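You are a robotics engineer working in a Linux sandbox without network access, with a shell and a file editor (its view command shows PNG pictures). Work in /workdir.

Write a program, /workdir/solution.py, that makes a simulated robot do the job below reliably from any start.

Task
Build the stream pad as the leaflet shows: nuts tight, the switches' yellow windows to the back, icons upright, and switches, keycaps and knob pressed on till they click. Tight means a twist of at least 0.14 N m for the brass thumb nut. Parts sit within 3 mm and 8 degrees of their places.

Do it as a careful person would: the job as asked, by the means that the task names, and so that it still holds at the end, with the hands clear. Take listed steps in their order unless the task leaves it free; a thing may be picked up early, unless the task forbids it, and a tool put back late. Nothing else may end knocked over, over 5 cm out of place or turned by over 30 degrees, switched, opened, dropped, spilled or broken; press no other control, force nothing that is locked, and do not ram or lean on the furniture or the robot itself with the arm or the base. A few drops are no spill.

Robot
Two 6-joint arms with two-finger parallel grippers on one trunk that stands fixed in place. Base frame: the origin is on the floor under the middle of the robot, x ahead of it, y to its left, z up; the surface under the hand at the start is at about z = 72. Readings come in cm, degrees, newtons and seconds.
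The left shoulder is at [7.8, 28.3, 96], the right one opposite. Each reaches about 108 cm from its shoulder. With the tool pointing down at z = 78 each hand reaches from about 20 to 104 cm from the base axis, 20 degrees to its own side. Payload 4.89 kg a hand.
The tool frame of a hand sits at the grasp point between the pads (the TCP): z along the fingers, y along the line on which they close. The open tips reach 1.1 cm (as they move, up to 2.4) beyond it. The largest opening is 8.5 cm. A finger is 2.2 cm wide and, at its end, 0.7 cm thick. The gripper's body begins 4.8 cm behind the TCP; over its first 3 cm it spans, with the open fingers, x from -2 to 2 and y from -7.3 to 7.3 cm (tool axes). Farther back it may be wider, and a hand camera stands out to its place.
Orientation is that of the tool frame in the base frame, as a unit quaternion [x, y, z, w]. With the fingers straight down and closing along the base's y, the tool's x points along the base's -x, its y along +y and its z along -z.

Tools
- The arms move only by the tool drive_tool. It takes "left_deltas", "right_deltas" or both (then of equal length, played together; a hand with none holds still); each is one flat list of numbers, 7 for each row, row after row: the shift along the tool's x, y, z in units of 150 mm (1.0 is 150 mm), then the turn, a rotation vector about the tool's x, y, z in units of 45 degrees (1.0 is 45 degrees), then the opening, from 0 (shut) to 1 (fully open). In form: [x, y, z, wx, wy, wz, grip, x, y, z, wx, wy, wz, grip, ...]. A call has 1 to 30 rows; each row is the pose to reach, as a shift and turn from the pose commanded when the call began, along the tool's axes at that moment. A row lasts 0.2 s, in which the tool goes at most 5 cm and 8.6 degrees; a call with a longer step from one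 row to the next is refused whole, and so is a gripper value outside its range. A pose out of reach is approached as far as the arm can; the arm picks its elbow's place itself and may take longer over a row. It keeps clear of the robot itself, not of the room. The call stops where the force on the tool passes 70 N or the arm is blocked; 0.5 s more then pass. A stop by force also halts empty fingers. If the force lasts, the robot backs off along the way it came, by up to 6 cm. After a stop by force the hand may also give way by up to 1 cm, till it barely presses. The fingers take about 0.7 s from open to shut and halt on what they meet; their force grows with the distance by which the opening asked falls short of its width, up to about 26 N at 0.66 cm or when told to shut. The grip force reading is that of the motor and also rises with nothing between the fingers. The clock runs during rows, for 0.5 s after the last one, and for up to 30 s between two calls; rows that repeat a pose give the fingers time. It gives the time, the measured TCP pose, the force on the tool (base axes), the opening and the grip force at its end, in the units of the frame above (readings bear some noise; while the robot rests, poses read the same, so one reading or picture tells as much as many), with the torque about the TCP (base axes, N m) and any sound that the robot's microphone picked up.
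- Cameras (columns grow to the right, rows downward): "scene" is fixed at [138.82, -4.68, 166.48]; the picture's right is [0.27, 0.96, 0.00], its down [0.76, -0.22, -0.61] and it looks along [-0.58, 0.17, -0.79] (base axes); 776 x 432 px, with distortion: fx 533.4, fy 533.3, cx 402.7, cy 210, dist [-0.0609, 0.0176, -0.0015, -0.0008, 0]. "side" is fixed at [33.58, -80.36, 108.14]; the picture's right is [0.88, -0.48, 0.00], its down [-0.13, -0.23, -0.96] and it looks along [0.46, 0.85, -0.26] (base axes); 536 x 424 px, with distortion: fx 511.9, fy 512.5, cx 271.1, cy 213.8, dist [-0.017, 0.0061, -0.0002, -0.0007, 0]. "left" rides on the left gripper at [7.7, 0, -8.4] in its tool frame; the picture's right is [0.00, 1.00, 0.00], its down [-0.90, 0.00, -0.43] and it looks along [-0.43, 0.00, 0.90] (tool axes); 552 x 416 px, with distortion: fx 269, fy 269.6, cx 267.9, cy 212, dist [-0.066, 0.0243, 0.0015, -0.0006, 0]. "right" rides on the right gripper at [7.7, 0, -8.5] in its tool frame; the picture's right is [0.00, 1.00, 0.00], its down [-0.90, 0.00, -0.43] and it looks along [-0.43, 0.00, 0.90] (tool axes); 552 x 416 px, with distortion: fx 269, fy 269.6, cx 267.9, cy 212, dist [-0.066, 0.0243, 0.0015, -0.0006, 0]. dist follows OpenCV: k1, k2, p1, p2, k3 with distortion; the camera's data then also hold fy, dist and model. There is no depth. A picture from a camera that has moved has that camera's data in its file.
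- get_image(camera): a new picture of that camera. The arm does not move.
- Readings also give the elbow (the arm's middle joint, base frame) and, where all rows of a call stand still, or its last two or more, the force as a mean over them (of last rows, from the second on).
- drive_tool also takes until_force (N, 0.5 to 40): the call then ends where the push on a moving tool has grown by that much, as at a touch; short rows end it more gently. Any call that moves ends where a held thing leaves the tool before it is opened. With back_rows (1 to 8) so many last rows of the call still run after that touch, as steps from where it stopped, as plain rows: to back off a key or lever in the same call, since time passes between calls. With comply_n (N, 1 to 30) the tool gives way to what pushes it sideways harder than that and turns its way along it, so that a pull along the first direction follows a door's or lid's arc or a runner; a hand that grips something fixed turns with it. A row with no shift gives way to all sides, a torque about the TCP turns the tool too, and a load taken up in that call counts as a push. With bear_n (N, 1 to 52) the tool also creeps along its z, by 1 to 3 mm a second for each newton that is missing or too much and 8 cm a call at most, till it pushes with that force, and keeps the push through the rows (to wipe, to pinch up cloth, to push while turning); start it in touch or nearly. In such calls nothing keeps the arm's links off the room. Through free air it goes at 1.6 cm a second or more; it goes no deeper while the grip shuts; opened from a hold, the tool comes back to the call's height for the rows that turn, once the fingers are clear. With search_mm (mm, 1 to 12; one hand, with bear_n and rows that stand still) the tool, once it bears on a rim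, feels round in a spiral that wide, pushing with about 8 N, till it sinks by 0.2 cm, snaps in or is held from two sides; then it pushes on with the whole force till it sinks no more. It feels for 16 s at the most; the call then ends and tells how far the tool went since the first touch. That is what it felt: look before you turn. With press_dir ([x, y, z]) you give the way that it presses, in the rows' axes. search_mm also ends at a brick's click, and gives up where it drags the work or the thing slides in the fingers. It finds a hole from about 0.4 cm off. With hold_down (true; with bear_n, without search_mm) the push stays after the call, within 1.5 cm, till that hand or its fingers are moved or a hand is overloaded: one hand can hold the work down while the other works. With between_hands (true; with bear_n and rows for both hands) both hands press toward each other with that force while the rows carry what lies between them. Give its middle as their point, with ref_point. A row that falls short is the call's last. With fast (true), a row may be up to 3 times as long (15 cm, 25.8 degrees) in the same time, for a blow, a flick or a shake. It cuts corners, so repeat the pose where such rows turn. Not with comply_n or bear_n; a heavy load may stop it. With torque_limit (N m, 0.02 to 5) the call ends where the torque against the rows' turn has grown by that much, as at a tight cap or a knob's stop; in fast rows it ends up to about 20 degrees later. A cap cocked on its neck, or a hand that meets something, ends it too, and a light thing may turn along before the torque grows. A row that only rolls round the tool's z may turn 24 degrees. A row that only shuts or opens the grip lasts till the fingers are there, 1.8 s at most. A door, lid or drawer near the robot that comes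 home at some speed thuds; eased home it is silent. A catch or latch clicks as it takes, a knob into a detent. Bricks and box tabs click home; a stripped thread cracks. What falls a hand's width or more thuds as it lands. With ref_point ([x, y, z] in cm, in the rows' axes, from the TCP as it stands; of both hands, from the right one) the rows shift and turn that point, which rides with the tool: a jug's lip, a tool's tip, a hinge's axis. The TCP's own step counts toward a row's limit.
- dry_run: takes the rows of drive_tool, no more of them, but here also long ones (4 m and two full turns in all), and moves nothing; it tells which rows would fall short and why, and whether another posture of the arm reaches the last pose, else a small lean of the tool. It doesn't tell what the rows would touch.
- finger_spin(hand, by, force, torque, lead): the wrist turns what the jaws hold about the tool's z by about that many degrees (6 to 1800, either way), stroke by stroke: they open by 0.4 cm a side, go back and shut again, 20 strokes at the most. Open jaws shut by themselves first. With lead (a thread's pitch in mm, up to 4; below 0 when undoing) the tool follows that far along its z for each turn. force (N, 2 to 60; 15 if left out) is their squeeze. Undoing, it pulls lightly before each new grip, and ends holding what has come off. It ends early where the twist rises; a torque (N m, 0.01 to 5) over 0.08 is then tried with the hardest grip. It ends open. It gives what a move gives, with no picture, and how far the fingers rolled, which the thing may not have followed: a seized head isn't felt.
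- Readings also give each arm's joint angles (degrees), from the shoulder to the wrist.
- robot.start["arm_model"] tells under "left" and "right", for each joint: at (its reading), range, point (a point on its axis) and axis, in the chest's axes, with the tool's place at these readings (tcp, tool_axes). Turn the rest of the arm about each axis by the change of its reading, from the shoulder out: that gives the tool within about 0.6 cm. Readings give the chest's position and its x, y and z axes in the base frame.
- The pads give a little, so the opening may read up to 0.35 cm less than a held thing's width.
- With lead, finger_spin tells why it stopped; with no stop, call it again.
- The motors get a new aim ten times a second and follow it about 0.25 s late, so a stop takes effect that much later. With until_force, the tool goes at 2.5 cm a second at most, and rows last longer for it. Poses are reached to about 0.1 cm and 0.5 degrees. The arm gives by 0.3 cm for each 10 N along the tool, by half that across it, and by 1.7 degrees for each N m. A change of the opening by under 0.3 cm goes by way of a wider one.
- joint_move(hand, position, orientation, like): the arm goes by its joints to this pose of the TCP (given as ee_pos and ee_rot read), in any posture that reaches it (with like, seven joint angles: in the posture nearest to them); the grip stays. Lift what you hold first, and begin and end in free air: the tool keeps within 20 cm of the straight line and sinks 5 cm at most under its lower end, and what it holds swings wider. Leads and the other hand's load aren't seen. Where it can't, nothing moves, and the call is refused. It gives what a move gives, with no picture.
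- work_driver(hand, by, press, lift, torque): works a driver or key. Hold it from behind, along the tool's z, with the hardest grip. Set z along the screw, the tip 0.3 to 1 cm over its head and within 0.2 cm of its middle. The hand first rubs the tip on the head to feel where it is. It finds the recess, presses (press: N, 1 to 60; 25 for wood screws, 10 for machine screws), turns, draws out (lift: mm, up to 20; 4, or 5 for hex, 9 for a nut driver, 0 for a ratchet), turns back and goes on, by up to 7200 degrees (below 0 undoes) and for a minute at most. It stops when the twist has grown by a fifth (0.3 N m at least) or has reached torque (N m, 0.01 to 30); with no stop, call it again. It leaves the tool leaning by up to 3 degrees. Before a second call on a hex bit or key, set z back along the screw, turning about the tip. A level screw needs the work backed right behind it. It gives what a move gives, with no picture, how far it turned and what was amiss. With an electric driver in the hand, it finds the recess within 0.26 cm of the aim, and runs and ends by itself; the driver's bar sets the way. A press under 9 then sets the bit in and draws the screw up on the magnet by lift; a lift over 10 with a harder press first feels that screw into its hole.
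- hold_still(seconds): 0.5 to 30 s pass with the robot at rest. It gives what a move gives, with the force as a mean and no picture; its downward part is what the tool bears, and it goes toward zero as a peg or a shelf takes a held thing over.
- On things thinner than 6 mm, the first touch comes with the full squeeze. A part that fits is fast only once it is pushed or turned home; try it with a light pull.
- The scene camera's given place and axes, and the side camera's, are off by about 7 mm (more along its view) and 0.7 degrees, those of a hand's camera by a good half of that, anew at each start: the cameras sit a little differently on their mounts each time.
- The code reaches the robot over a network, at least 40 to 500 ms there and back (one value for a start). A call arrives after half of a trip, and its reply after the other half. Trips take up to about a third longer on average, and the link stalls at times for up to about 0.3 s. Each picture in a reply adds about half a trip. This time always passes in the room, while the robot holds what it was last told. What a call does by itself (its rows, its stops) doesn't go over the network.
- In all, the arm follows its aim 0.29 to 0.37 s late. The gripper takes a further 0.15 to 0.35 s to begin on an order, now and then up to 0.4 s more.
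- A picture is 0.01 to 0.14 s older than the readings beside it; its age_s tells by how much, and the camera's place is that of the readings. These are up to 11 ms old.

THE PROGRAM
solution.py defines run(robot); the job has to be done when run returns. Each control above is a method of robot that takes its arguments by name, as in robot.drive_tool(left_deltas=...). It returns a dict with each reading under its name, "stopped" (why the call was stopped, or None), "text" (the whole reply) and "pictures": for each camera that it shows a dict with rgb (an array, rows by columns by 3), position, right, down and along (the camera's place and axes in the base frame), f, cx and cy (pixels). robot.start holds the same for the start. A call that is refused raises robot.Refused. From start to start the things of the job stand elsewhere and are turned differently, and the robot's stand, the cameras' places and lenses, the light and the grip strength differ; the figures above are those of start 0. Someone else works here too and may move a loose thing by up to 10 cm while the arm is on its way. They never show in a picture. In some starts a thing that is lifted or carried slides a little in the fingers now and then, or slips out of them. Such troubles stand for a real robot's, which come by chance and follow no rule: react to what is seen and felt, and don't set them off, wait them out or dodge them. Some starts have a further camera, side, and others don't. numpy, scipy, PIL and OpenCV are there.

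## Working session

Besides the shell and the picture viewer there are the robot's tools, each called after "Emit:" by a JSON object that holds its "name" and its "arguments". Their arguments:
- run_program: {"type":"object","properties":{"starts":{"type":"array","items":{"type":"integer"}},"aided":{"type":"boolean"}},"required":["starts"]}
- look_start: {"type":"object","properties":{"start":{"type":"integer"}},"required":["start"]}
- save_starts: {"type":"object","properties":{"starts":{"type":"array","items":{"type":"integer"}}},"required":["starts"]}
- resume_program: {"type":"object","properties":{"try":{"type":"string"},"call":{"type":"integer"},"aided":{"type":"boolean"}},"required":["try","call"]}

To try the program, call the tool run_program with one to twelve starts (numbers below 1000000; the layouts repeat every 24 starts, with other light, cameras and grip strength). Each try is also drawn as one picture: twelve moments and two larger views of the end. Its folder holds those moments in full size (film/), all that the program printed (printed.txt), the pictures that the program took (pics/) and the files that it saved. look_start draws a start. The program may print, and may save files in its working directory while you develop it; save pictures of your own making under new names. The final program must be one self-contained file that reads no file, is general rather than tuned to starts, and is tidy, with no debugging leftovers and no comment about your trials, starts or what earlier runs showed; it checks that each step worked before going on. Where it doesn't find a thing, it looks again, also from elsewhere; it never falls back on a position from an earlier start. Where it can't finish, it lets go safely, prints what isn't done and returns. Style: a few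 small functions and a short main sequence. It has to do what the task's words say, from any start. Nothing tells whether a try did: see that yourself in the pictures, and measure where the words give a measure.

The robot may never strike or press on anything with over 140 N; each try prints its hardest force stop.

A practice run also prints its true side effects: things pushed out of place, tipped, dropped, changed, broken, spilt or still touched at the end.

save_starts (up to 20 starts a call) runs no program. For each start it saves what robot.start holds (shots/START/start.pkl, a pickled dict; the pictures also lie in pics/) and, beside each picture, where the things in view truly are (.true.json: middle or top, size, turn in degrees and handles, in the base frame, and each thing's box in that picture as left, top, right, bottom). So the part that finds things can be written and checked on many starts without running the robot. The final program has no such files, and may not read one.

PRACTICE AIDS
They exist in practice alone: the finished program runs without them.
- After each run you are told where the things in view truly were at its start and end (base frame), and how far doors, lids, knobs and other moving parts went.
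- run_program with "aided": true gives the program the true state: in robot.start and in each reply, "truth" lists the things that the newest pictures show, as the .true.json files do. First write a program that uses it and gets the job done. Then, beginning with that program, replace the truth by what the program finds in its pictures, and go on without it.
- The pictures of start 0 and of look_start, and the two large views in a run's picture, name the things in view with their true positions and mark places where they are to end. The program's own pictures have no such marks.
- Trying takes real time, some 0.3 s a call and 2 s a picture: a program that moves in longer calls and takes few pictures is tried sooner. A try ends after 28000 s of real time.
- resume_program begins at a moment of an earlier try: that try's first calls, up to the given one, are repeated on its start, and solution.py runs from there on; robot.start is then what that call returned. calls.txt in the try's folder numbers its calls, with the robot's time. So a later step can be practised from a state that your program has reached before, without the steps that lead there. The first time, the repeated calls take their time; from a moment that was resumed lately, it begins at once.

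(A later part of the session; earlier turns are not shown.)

View /workdir/tmp/a.png

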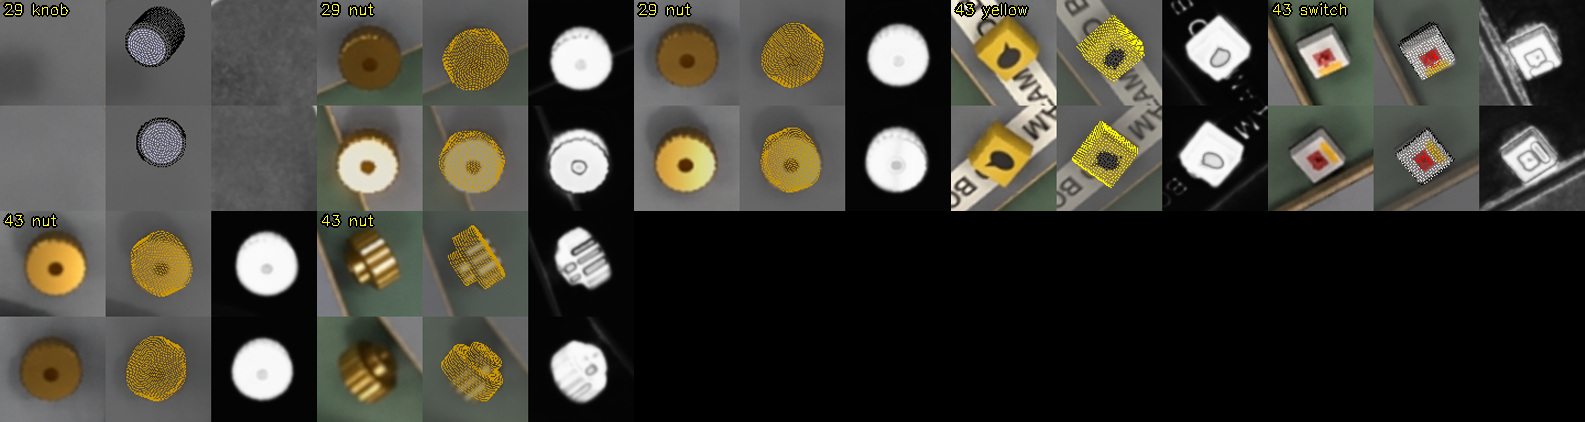

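```bash
cd /workdir && ls && wc -l src/*.py && cat src/a_base.py src/b_view.py src/c_hand.py
```

```text
__pycache__
base.py
dbg.py
e1.py
e2.py
e3.py
e4.py
last.sh
lib.py
mk.sh
pics
runs
shots
solution.py
src
start0
t1.py
t10.py
t11.py
t12.py
t2.py
t3.py
t4.py
t5.py
t6.py
t7.py
t8.py
t9.py
tmp
tools.py
vis.py
   58 src/a_base.py
   58 src/b_view.py
  109 src/c_hand.py
  105 src/d_shapes.py
  100 src/e_fit.py
  121 src/f_slabs.py
   31 src/g_detect.py
  173 src/h_bench.py
  755 total
"""Builds the stream pad: three layers, two nuts, seven switches, seven keycaps and the knob.

Lengths are in cm and angles in degrees, in the robot's base frame. A pose is a pair (place, axes).
"""
import itertools
import re

import cv2
import numpy as np
from scipy.optimize import least_squares
from scipy.spatial.transform import Rotation

X, Y, Z = np.eye(3)
DOWN = np.diag([-1.0, 1.0, -1.0])


class Trouble(Exception):
    """A step went wrong in a way that another attempt may mend."""


def turn(vector):
    """The rotation matrix of a rotation vector in degrees."""
    return Rotation.from_rotvec(vector, degrees=True).as_matrix()


def turn_vector(matrix):
    return Rotation.from_matrix(matrix).as_rotvec(degrees=True)


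def unit(v):
    return v / np.maximum(np.linalg.norm(v, axis=-1, keepdims=True), 1e-9)


def wrap(angle):
    return (angle + 180) % 360 - 180


def angle_between(a, b):
    return np.degrees(np.arccos(np.clip(np.sum(unit(a) * unit(b), axis=-1), -1, 1)))


def swing(a, b):
    """The rotation vector of the shortest turn from direction a to direction b."""
    return unit(np.cross(a, b)) * angle_between(a, b)[..., None]


def heading(axes):
    return np.degrees(np.arctan2(axes[1, 0], axes[0, 0]))


def tool_axes(yaw, pitch=0.0):
    """Fingers down and turned by yaw; a positive pitch points them away from the hand's camera."""
    return turn(yaw * Z) @ turn(-pitch * Y) @ DOWN


def lean_and_yaw(axes):
    lean = swing(-Z, axes[:, 2])
    return lean, heading(turn(-lean) @ axes @ DOWN)


# ---------------------------------------------------------------- the cameras

LENS_PLACE = np.array([7.69, 0, -8.46])
LENS_TILT = 25.5
LENS_AXES = turn(-LENS_TILT * Y) @ turn(90 * Z)


def board_colour(rgb):
    """The colour of the grey work board in a picture; all other colours are told relative to it."""
    pixels = rgb[::3, ::3].reshape(-1, 3) + 1.0
    red, green, blue = pixels.T
    grey = (abs(red / green - 1) < 0.12) & (abs(blue / green - 1.07) < 0.2) & (abs(green - 135) < 62)
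    return np.float32(np.median(pixels[grey], axis=0) if grey.sum() > 300 else (125, 127, 135))


class View:
    """A picture from a hand's camera. All views of a hand share its correction of the camera's mount."""

    def __init__(self, picture, mount):
        self.rgb, self.mount = picture["rgb"], mount
        axes = np.c_[picture["right"], picture["down"], picture["along"]]
        self.given = np.array(picture["position"], float), Rotation.from_matrix(axes).as_matrix()
        self.focal = np.array([picture["f"], picture.get("fy", picture["f"])])
        self.centre = np.array([picture["cx"], picture["cy"]])
        self.distortion = np.array(picture.get("dist", np.zeros(5)), float)
        self.grey = board_colour(self.rgb)

    @property
    def pose(self):
        place, axes = self.given
        return place + axes @ self.mount[:3], axes @ turn(self.mount[3:])

    @property
    def tool(self):
        axes = self.given[1] @ LENS_AXES.T
        return self.given[0] - axes @ LENS_PLACE, axes

    def project(self, points):
        place, axes = self.pose
        local = (points - place) @ axes
        x, y = np.moveaxis(local[..., :2] / np.maximum(local[..., 2:], 0.1), -1, 0)
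        k1, k2, p1, p2, k3 = self.distortion
        r = np.minimum(x * x + y * y, 3)
        gain = 1 + r * (k1 + r * (k2 + r * k3))
        bent = [x * gain + 2 * p1 * x * y + p2 * (r + 2 * x * x), y * gain + p1 * (r + 2 * y * y) + 2 * p2 * x * y]
        return np.stack(bent, -1) * self.focal + self.centre

    def colours(self, pixels):
        """The colours at a grid of pixel positions."""
        u, v = np.moveaxis(np.float32(pixels), -1, 0)
        return cv2.remap(self.rgb, u.copy(), v.copy(), cv2.INTER_CUBIC, borderMode=cv2.BORDER_REPLICATE) / self.grey


def aim_camera(target, axes, distance):
    """The tool's pose with these axes at which its camera faces the target from that far."""
    return target - axes @ (LENS_PLACE + distance * LENS_AXES[:, 2]), axes


# ---------------------------------------------------------------- the arms

FULL_OPENING = 8.5


def tip_reach(opening):
    """How far the fingertips stand beyond the TCP at this opening."""
    return np.interp(opening, [0, 1.7, 3.0, 4.2, 5.5, 7.0, 8.5], [2.41, 2.44, 2.35, 2.2, 1.97, 1.6, 1.08])


class Hand:
    """One arm: its kinematics, its moves and its camera."""

    def __init__(self, robot, name):
        self.robot, self.name, self.reply = robot, name, robot.start
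        model = robot.start["arm_model"][name]
        point, axis = np.array(model["point"]), np.array(model["axis"])
        self.base = point[0] + robot.start["chest position"]
        self.span = sum(np.linalg.norm(np.cross(point[b] - point[a], axis[1])) for a, b in ((1, 3), (3, 4)))
        self.offset = (point[5] - point[0]) @ axis[1]
        self.wrist = abs((point[6] - point[5]) @ axis[5])
        self.length = abs((model["tcp"] - point[5]) @ axis[6])
        self.mount, self.bias, self.biases = np.zeros(6), np.zeros(3), []
        self.aim, self.opening, self.sounds = self.pose, FULL_OPENING, []

    def look(self):
        """Take a picture. The camera's place also shows by how much the tool's reading is off."""
        view = View(self.robot.get_image(camera=self.name)["pictures"][self.name], self.mount)
        self.biases.append(view.tool[0] - self.read("ee_pos"))
        bias = np.median(self.biases[-9:], axis=0)
        self.aim, self.bias = (self.aim[0] + bias - self.bias, self.aim[1]), bias
        return view

    def read(self, key):
        return np.array(self.reply[f"{self.name}_{key}"])

    @property
    def pose(self):
        return self.read("ee_pos") + self.bias, Rotation.from_quat(self.read("ee_rot")).as_matrix()

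    @property
    def width(self):
        return float(self.read("grip_width"))

    def posture(self, place, axes):
        """The stretch that the arm has left at a pose, its heading and the wrist's roll."""
        wrist = place - self.length * axes[:, 2] - self.base
        pan = np.arctan2(wrist[1], wrist[0]) - np.arcsin(np.clip(self.offset / np.hypot(*wrist[:2]), -1, 1))
        side = np.array([-np.sin(pan), np.cos(pan), 0])
        link = unit(np.cross(axes[:, 2], side))
        slack = self.span - np.linalg.norm(wrist - self.wrist * link - self.offset * side)
        return slack, np.degrees(pan), np.degrees(np.arctan2(-link @ axes[:, 1], -link @ axes[:, 0]))

    def reaches(self, place, axes, margin=0.6):
        slack, pan, roll = self.posture(place, axes)
        sideways = abs(axes[:, 2] @ turn(pan * Z)[:, 1])
        return slack > margin and abs(roll) < 170 and sideways < 0.88

    def drive(self, poses, **options):
        """Play poses as rows. Returns why the call ended early, if it did."""
        place, axes = self.aim
        rows = [np.r_[axes.T @ (p - place) / 15, turn_vector(axes.T @ a) / 45, self.opening / FULL_OPENING]
                for p, a in poses]
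        self.reply = self.robot.drive_tool(**{self.name + "_deltas": np.ravel(rows).tolist()}, **options)
        self.sounds += re.findall(r"snap|click|pop|thud|crack", " ".join(re.findall(r"heard:.*", self.reply["text"])))
        fell_short = "out of reach" in self.reply["text"] and np.linalg.norm(self.pose[0] - poses[-1][0]) > 0.5
        short = self.reply["stopped"] or ("out of reach" if fell_short else None)
        self.aim = self.pose if short or "bear_n" in options else poses[-1]
        return short

    def line(self, place, axes, step=4.8, sweep=8.4):
        """Poses along a straight line; the wrist rolls the way round that its joint allows."""
        start, start_axes = self.aim
        (lean0, yaw0), (lean1, yaw1) = lean_and_yaw(start_axes), lean_and_yaw(axes)
        (_, pan0, roll0), (_, pan1, roll1) = self.posture(*self.aim), self.posture(place, axes)
        expected = roll1 - roll0 + pan1 - pan0
        spin = expected + wrap(yaw1 - yaw0 - expected)
        lean = np.linalg.norm(lean1 - lean0)
        count = int(max(np.linalg.norm(place - start) / step, (abs(spin) + lean) / sweep)) + 1
        return [(start + (place - start) * u, turn(lean0 + (lean1 - lean0) * u) @ tool_axes(yaw0 + spin * u))
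                for u in np.arange(1, count + 1) / count]

    def move(self, place=None, axes=None, brisk=False):
        place = self.aim[0] if place is None else np.array(place, float)
        axes = self.aim[1] if axes is None else axes
        poses = self.line(place, axes, 7, 18) if brisk else self.line(place, axes)
        for first in range(0, len(poses), 30):
            short = self.drive(poses[first:first + 30], **({"fast": True} if brisk else {}))
            if short:
                raise Trouble(f"{self.name} hand: {short}")

    def grip(self, opening):
        self.opening = float(np.clip(opening, 0, FULL_OPENING))
        self.drive([self.aim])

    def settle(self, place, axes, within=0.04):
        """Move to a pose and take out what the arm misses it by."""
        self.move(place, axes)
        for _ in range(3):
            miss = place - self.pose[0]
            if np.abs(miss).max() < within:
                break
            self.move(self.aim[0] + miss * 0.8)

    def feel(self, shift, force, step=0.2):
        """Move until something pushes back. Returns whether it did."""
        return bool(self.drive(self.line(self.aim[0] + shift, self.aim[1], step), until_force=force))
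```

```bash
cd /workdir && cat src/d_shapes.py src/e_fit.py src/f_slabs.py
```

```text
# ---------------------------------------------------------------- what the small parts look like

# Each material runs from its colour in shade to its colour in full light, relative to the board's.
MATERIALS = {
    "black": [(0.08, 0.08, 0.08), (0.5, 0.5, 0.47)],
    "white": [(1.4, 1.37, 1.3), (2.3, 2.25, 2.1)],
    "housing": [(0.75, 0.74, 0.7), (1.9, 1.87, 1.75)],
    "steel": [(0.55, 0.55, 0.47), (1.0, 0.95, 0.9), (2.3, 2.25, 2.1)],
    "window": [(1.4, 1.1, 0.45), (2.0, 1.6, 0.65), (2.0, 1.75, 1.0)],
    "stem": [(0.6, 0.15, 0.15), (1.5, 0.5, 0.45), (1.7, 0.85, 0.8)],
    "brass": [(0.3, 0.22, 0.05), (0.75, 0.5, 0.13), (1.4, 0.95, 0.3), (2.2, 1.8, 0.7), (2.6, 2.4, 1.6)],
    "red": [(0.7, 0.22, 0.2), (1.75, 0.65, 0.6)],
    "orange": [(0.9, 0.45, 0.18), (2.1, 1.13, 0.55)],
    "yellow": [(0.9, 0.72, 0.2), (2.1, 1.72, 0.65)],
    "green": [(0.27, 0.58, 0.3), (0.72, 1.37, 0.8)],
    "blue": [(0.2, 0.36, 0.6), (0.63, 0.97, 1.5)],
    "purple": [(0.48, 0.32, 0.6), (1.2, 0.86, 1.48)],
    "pink": [(0.95, 0.55, 0.56), (2.1, 1.3, 1.33)],
}

# The icons' outlines in mm, to the right and upward on an upright keycap.
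ICONS = {
    "yellow": [(-4.2, 0.8), (-3, 3), (0, 3.9), (3, 3), (4.2, 0.8), (3, -1.4), (-0.5, -2.2), (-3.6, -4.2), (-3, -1.4)],
    "orange": [(0, 4.3), (3.8, 0), (1.5, 0), (1.5, -4.2), (-1.5, -4.2), (-1.5, 0), (-3.8, 0)],
    "red": [(-4.4, 2.6), (1.4, 2.6), (1.4, 0.4), (4.4, 2.5), (4.4, -2.5), (1.4, -0.4), (1.4, -2.6), (-4.4, -2.6)],
    "pink": [(0, 2.4), (2, 3.8), (4, 2.6), (4, 0.6), (0, -4.2), (-4, 0.6), (-4, 2.6), (-2, 3.8)],
    "purple": [(0, 4.3), (3.6, 2.4), (1.2, 1.4), (1.2, -3), (-1, -4.4), (-3, -3.4), (-2.6, -1.2), (0, -0.6)],
    "blue": [(-4.2, 1.6), (-2, 1.6), (1.2, 4), (1.2, 1.5), (3.8, 2), (3.8, -2), (1.2, -1.5), (1.2, -4), (-2, -1.6),
             (-4.2, -1.6)],
    "green": [(-2.8, 3.9), (4, 0), (-2.8, -3.9)],
}


def sphere_points(count):
    k = np.arange(count) + 0.5
    z, angle = 1 - 2 * k / count, k * np.pi * (3 - 5 ** 0.5)
    return np.c_[np.sqrt(1 - z * z) * np.cos(angle), np.sqrt(1 - z * z) * np.sin(angle), z]


DIRECTIONS = np.float32(sphere_points(160))


class Shape:
    """A square or round part as a cloud of surface points about its middle; x is its back and z its top.

    The profile lists (half width, height, material up to here) from the middle of the foot to that of the top.
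    A mark is (material, height, outline).
    """

    def __init__(self, square, profile, marks=(), spacing=0.09):
        self.square, self.height = square, profile[-1][1]
        self.radii, self.levels = np.array([row[:2] for row in profile]).T - [[0], [self.height / 2]]
        rings = [ring for k in range(1, len(profile)) for ring in self.rings(k, profile[k][2], spacing)]
        points, normals, names = (np.concatenate(column) for column in zip(*rings))
        for name, level, outline in marks:
            inside = [cv2.pointPolygonTest(np.float32(outline) / 10, (-y, x), False) > 0 for x, y, _ in points]
            names[inside & (abs(points[:, 2] + self.height / 2 - level) < 0.01)] = name
        order = np.random.default_rng(0).permutation(len(points))
        self.points, self.normals = np.float32(points[order]), np.float32(normals[order])
        self.materials, self.material = np.unique(names[order], return_inverse=True)
        ahead = self.points + 0.3 * spacing * unit(self.normals)
        self.seen = ~np.any([self.contains(ahead + d * DIRECTIONS[:, None]) for d in (0.1, 0.25, 0.45, 0.7)], axis=0)

    def rings(self, k, material, spacing):
        """Rings of points on one step of the profile, with normals as long as the area they stand for."""
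        (r0, r1), (z0, z1) = self.radii[k - 1:k + 1], self.levels[k - 1:k + 1]
        rows = max(round(np.hypot(r1 - r0, z1 - z0) / spacing), 1)
        for share in (np.arange(rows) + 0.5) / rows:
            r, z = r0 + (r1 - r0) * share, z0 + (z1 - z0) * share
            count = 4 * max(round(2 * r / spacing), 1)
            angle = (np.arange(count) + 0.5) / count * 2 * np.pi
            facing = np.pi / 2 * (angle // (np.pi / 2) + 1) if self.square else angle
            across = r * (angle % (np.pi / 2) / (np.pi / 4) - 1) * self.square
            out, along = np.c_[np.cos(facing), np.sin(facing)], np.c_[-np.sin(facing), np.cos(facing)]
            share_of_ring = r * (8 if self.square else 2 * np.pi) / count / rows
            yield (np.c_[r * out + across[:, None] * along, np.full(count, z)],
                   np.c_[(z1 - z0) * out, np.full(count, r0 - r1)] * share_of_ring, np.full(count, material, "U8"))

    def half_width(self, level):
        return np.interp(level, self.levels + 1e-6 * np.arange(len(self.levels)), self.radii, left=0, right=0)

    def contains(self, points):
        return np.linalg.norm(points[..., :2], np.inf if self.square else 2, -1) < self.half_width(points[..., 2])


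def keycap(colour):
    ink = "black" if colour in ("yellow", "pink") else "white"
    return Shape(True, [(0, 0, ""), (0.9, 0, colour), (0.75, 0.95, colour), (0, 0.95, colour)],
                 [(ink, 0.95, ICONS[colour])])


SHAPES = {
    "switch": Shape(True, [(0, 0, ""), (0.58, 0, "black"), (0.69, 0.2, "black"), (0.69, 0.5, "black"),
                           (0.78, 0.5, "black"), (0.78, 0.6, "black"), (0.74, 0.6, "black"), (0.68, 1.17, "housing"),
                           (0.17, 1.17, "white"), (0.17, 1.6, "stem"), (0, 1.6, "stem")],
                    [("stem", 1.17, [(-3.6, -2.7), (3.6, -2.7), (3.6, 2.7), (-3.6, 2.7)]),
                     ("window", 1.17, [(-4.6, 3.6), (4.6, 3.6), (4.6, 6.4), (-4.6, 6.4)])]),
    "nut": Shape(False, [(0, 0, ""), (0.65, 0, "brass"), (0.65, 0.5, "brass"), (1.1, 0.5, "brass"),
                         (1.1, 1.4, "brass"), (0, 1.4, "brass")]),
    "knob": Shape(False, [(0, 0, ""), (0.95, 0, "black"), (0.92, 1.6, "black"), (0.75, 1.7, "black"),
                          (0, 1.7, "steel")]),
    **{colour: keycap(colour) for colour in ICONS},
}


# ---------------------------------------------------------------- measuring a part's pose

def tones(colours):
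    """Colours as brightness and two tints, scaled so that a distance of one is a visible difference."""
    red, green, blue = np.moveaxis(colours, -1, 0)
    light = (red + green + blue) / 3 + 0.35
    return np.float32(np.stack([np.log(light) / 0.11, (red - green) / light / 0.085, (blue - green) / light / 0.085], -1))


def likeness(picture, samples):
    """For each pixel, how like the nearest of the sample colours it is, from 0 to 1."""
    picture, samples = tones(picture), tones(np.array(samples))
    squares = (picture ** 2).sum(-1) + np.min((samples ** 2).sum(-1) - 2 * picture @ samples.T, axis=-1)
    return 1 / (1 + squares / 3) ** 3


def shades(material, view):
    stops = MATERIALS[material]
    return np.minimum(np.concatenate([np.linspace(a, b, 7) for a, b in zip(stops, stops[1:])]), 255 / view.grey)


class Sight:
    """The patch of a view round a point, and how much each of its pixels speaks for each material."""
    HALF, PIXEL = 2.9, 0.04

    def __init__(self, view, middle):
        self.view, self.eye = view, view.pose[0]
        self.range, ahead = np.linalg.norm(middle - self.eye), unit(middle - self.eye)
        down = unit(np.cross(ahead, view.pose[1][:, 0]))
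        self.axes = np.c_[np.cross(down, ahead), down, ahead]
        ticks = np.arange(-self.HALF, self.HALF + 0.01, self.PIXEL)
        grid = np.stack(np.meshgrid(ticks, ticks), -1)
        self.colours = view.colours(view.project(middle + grid @ self.axes.T[:2]))
        self.radius = np.linalg.norm(grid, axis=-1)
        ring = self.colours[::3, ::3][abs(self.radius[::3, ::3] - 2.35) < 0.55]
        cv2.setRNGSeed(0)
        _, labels, palette = cv2.kmeans(ring, 8, None, (cv2.TERM_CRITERIA_MAX_ITER, 8, 0), 1, cv2.KMEANS_PP_CENTERS)
        shares = np.minimum(np.bincount(labels.ravel(), minlength=8) / len(ring) * 10, 1)
        self.ground = np.max([share * likeness(self.colours, np.outer((0.7, 0.85, 1), colour))
                              for share, colour in zip(shares, palette)], axis=0)
        self.maps = {}

    def evidence(self, shape):
        if shape not in self.maps:
            likes = np.array([likeness(self.colours, shades(name, self.view)) for name in shape.materials])
            votes = (likes - self.ground) / (np.maximum(likes.max(0), self.ground) + 0.03)
            self.maps[shape] = np.float32([cv2.GaussianBlur(vote, (0, 0), 0.9) for vote in votes])
        return self.maps[shape]

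    def score(self, shape, places, turns, count=None):
        """The area in square cm over which the picture agrees with each pose, less that where it doesn't."""
        points, normals, maps = shape.points[:count], shape.normals[:count], self.evidence(shape)
        toward = np.float32(unit(((self.eye - places)[:, None] @ turns)[:, 0]))
        areas = np.maximum(toward @ normals.T, 0) * shape.seen[np.argmax(toward @ DIRECTIONS.T, 1), :count]
        local = np.float32(self.axes.T @ turns) @ points.T + np.float32((places - self.eye) @ self.axes)[..., None]
        scale = np.float32(self.range) / local[:, 2]
        u, v = (np.clip((local[:, k] * scale + self.HALF) / self.PIXEL + 0.5, 0, len(maps[0]) - 1).astype(np.int32)
                for k in (0, 1))
        votes = maps[shape.material[:count], v, u]
        return (votes * areas * scale ** 2).sum(1) * len(shape.points) / len(points)


def total_score(sights, shape, places, turns, count=None):
    return np.mean([sight.score(shape, places, turns, count) for sight in sights], axis=0)


def climb(sights, shape, places, turns, steps, shifts=np.eye(3), spins=np.eye(3), count=None, brood=24):
    """Improve each pose by ever smaller random steps along the given shifts and about the given axes."""
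    rng = np.random.default_rng(0)
    for step in steps:
        shift = rng.normal(size=(len(places), brood, len(shifts))) @ shifts * step
        spin = rng.normal(size=(len(places), brood, len(spins))) @ spins * step * 70
        shift[:, 0] = spin[:, 0] = 0
        tried = (places[:, None] + shift).reshape(-1, 3), turn(spin.reshape(-1, 3)) @ turns.repeat(brood, 0)
        scores = total_score(sights, shape, *tried, count).reshape(-1, brood)
        weights = np.exp(-np.argsort(np.argsort(-scores), 1) / (0.12 * brood))[..., None]
        weights /= weights.sum(1, keepdims=True)
        places, turns = places + (weights * shift).sum(1), turn((weights * spin).sum(1)) @ turns
    scores = total_score(sights, shape, places, turns, count)
    order = np.argsort(-scores)
    return scores[order], places[order], turns[order]


def fit_pose(sights, shape, middle, shifts=np.eye(3)):
    """The score and the pose that best explain the sights, however the part lies."""
    spins = turn(np.outer(np.arange(0, 360, 22.5) if shape.square else [0], Z))
    turns = (turn(swing(Z, np.r_[[Z], sphere_points(80)]))[:, None] @ spins).reshape(-1, 3, 3)
    places = np.tile(middle, (len(turns), 1))
    best = np.argsort(-total_score(sights, shape, places, turns, 300))[:24]
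    _, places, turns = climb(sights, shape, places[best], turns[best], np.geomspace(0.2, 0.08, 6), shifts, count=400)
    places, turns = places[:4], turns[:4]
    if shape.square:
        quarters = turn(np.outer((0, 90, 180, 270), Z))
        places, turns = places.repeat(4, 0), (turns[:, None] @ quarters).reshape(-1, 3, 3)
        best = np.argsort(-total_score(sights, shape, places, turns))[:5]
        places, turns = places[best], turns[best]
    scores, places, turns = climb(sights, shape, places, turns, np.geomspace(0.08, 0.02, 10), shifts)
    return scores[0], places[0], turns[0]


# ---------------------------------------------------------------- measuring the flat things

class Slab:
    """A flat, oblong thing. Its pose is that of the middle of its top; a hole is (x, y, half width, is round)."""

    def __init__(self, size, rise, colour, holes=(), ground=(1, 1, 1)):
        self.half, self.thickness, self.rise = np.array(size[:2]) / 2, size[2], rise
        self.colour, self.ground, self.holes = colour, ground, list(holes)
        self.points, self.directions = self.edges()

    def template(self, step):
        x, y = np.meshgrid(*(ticks(half + 1, step) for half in self.half), indexing="ij")
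        image = np.where(((abs(x) < self.half[0]) & (abs(y) < self.half[1]))[..., None], self.colour, self.ground)
        for hx, hy, half, _ in self.holes:
            image[np.maximum(abs(x - hx), abs(y - hy)) < half] = 0.3
        return cv2.GaussianBlur(np.float32(image), (0, 0), 0.7)

    def edges(self):
        """Points on the outline and on the holes' rims, and the edge's direction at each."""
        rows = []
        for x, y, half, is_round in [(0, 0, self.half, False)] + self.holes:
            half = np.r_[half * np.ones(2), 0]
            for out, along in turn(np.outer(np.arange(0, 360, 30 if is_round else 90), Z)).transpose(0, 2, 1)[:, :2]:
                spots = [0] if is_round else ticks(abs(along) @ half - 0.25, 0.25)
                rows += [np.r_[(x, y, 0) + out * half + along * spot, along] for spot in spots]
        return np.hsplit(np.array(rows), 2)


def ticks(half, step):
    return np.arange(-(half // step), half // step + 1) * step


KEYS = [np.array([x, y]) for x in (1.2, -1.2) for y in (-3.6, -1.2, 1.2, 3.6)]
STUDS = [np.array([0, 7.0]), np.array([0, -7.0])]
STUD_HOLES = [(*stud, 0.29, True) for stud in STUDS]
KEY_HOLES = [(*key, 0.71, False) for key in KEYS]
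TABLE_COLOUR = (0.62, 0.78, 0.6)
BOARD = Slab((32, 76, 0.9), 0, (1, 1, 1), ground=TABLE_COLOUR)
CASE = Slab((7, 17.4, 1.6), 1.6, (0.35, 0.65, 1.2))
HOLDER = Slab((7.2, 14.4, 1.18), 1.18, (1.7, 1.65, 1.5), [(*key * 1.5, 0.72, False) for key in KEYS])
TRAY = Slab((18, 15, 3.5), 2.6, (1.7, 1.4, 0.4), ground=TABLE_COLOUR)
CIRCUIT = Slab((5.4, 16, 0.16), 1.16, (0.6, 1.1, 0.7), STUD_HOLES)
FOAM = Slab((5.4, 16, 0.33), 1.33, (0.48, 0.48, 0.46), STUD_HOLES + [(*key, 0.88, False) for key in KEYS])
PLATE = Slab((5.4, 16, 0.15), 1.15, (1.4, 1.38, 1.3), STUD_HOLES + [(*KEYS[0], 0.4, True)] + KEY_HOLES[1:])
CLEAR_ROWS = 245


def plan_view(views, middle, half, step):
    """The level plane round a point, pieced together from the views; rows run along x and columns along y."""
    x, y = np.meshgrid(ticks(half[0], step), ticks(half[1], step), indexing="ij")
    points = middle + np.stack([x, y, 0 * x], -1)
    pixels = [view.project(points) for view in views]
    nearest = np.argmin([abs(p[..., 1] - CLEAR_ROWS / 2 - 10) for p in pixels], axis=0)
    return sum(view.colours(p) * (nearest == k)[..., None] for k, (view, p) in enumerate(zip(views, pixels)))


def spot(views, slab, middle, half, step=0.2):
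    """Search round a point for a slab. Returns how well its picture matches, and its pose."""
    image, template = tones(plan_view(views, middle, half, step)), tones(slab.template(step))
    centre, best = (np.array(image.shape[:2]) - 1) / 2, (-1, None)
    for yaw in range(-24, 25, 3):
        spin = cv2.getRotationMatrix2D(centre[::-1], -yaw, 1)
        turned = cv2.warpAffine(image, spin, image.shape[1::-1], borderMode=cv2.BORDER_REPLICATE)
        _, match, _, corner = cv2.minMaxLoc(cv2.matchTemplate(turned, template, cv2.TM_CCOEFF_NORMED))
        if match > best[0]:
            offset = (corner[::-1] + (np.array(template.shape[:2]) - 1) / 2 - centre) * step
            best = match, (middle + turn(yaw * Z) @ np.r_[offset, 0], turn(yaw * Z))
    return best


def find_edges(view, slab, pose, reach):
    """The slab's edge points that show near where the pose puts them, their pixels and the edges' normals."""
    points, directions = slab.points, slab.directions
    pixels = view.project(pose[0] + points @ pose[1].T)
    along = unit(view.project(pose[0] + (points + 0.01 * directions) @ pose[1].T) - pixels)
    across, offsets = along[:, ::-1] * (1, -1), ticks(reach + 1, 0.25)
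    strips = sum(view.colours((pixels + k * along)[:, None] + offsets[:, None] * across[:, None]) for k in (-1, 0, 1))
    change = np.linalg.norm(strips[:, 6:] - strips[:, :-6], axis=2) / 3
    peak = np.clip(change.argmax(1), 1, change.shape[1] - 2)
    before, top, after = (change[np.arange(len(peak)), peak + k] for k in (-1, 0, 1))
    found = pixels + across * (offsets[peak + 3] + (before - after) / (before - 2 * top + after - 1e-6) / 8)[:, None]
    good = (top > 0.13) & (top >= before) & (top >= after) & (abs(pixels - view.centre) < view.centre - 12).all(1)
    return view, points[good], found[good], across[good]


def edge_misses(edges, pose):
    return np.concatenate([np.sum((view.project(pose[0] + points @ pose[1].T) - found) * across, 1)
                           for view, points, found, across in edges])


def moved(pose, values, shifts, spins):
    return pose[0] + values[:len(shifts)] @ shifts, turn(values[len(shifts):] @ spins) @ pose[1]


def refine(views, slab, pose, shifts=(X, Y), spins=(Z,), reaches=(5, 3, 1.5)):
    """Fit a slab's pose to its edges. Returns the share of its edges that were found in place, and the pose."""
    for reach in reaches:
        edges = [find_edges(view, slab, pose, reach) for view in views]
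        fit = least_squares(lambda v: np.r_[edge_misses(edges, moved(pose, v, shifts, spins)), 0.1 * v],
                            np.zeros(len(shifts) + len(spins)), loss="cauchy", f_scale=reach / 4)
        pose = moved(pose, fit.x, shifts, spins)
    return np.sum(abs(edge_misses(edges, pose)) < 0.7) / len(slab.points) / len(views), pose


def fit_mount(views, slab, pose):
    """Correct the camera's mount so that all views agree on the slab. Returns the median miss and the slab's pose."""
    mount = views[0].mount
    poses = [refine([view], slab, spot([view], slab, pose[0], slab.half + 3.5, 0.12)[1])[1] for view in views]
    for _ in range(3):
        edges = [find_edges(view, slab, seen, 1.5) for view, seen in zip(views, poses)]

        def all_misses(values):
            mount[:] = values[:6]
            return np.r_[edge_misses(edges, moved(pose, values[6:], np.eye(3), [Z])), 2 * mount]

        fit = least_squares(all_misses, np.r_[mount, np.zeros(4)], loss="soft_l1", f_scale=0.3)
        mount[:], pose = fit.x[:6], moved(pose, fit.x[6:], np.eye(3), [Z])
        poses = [pose] * len(views)
    return np.median(abs(fit.fun)), pose
```

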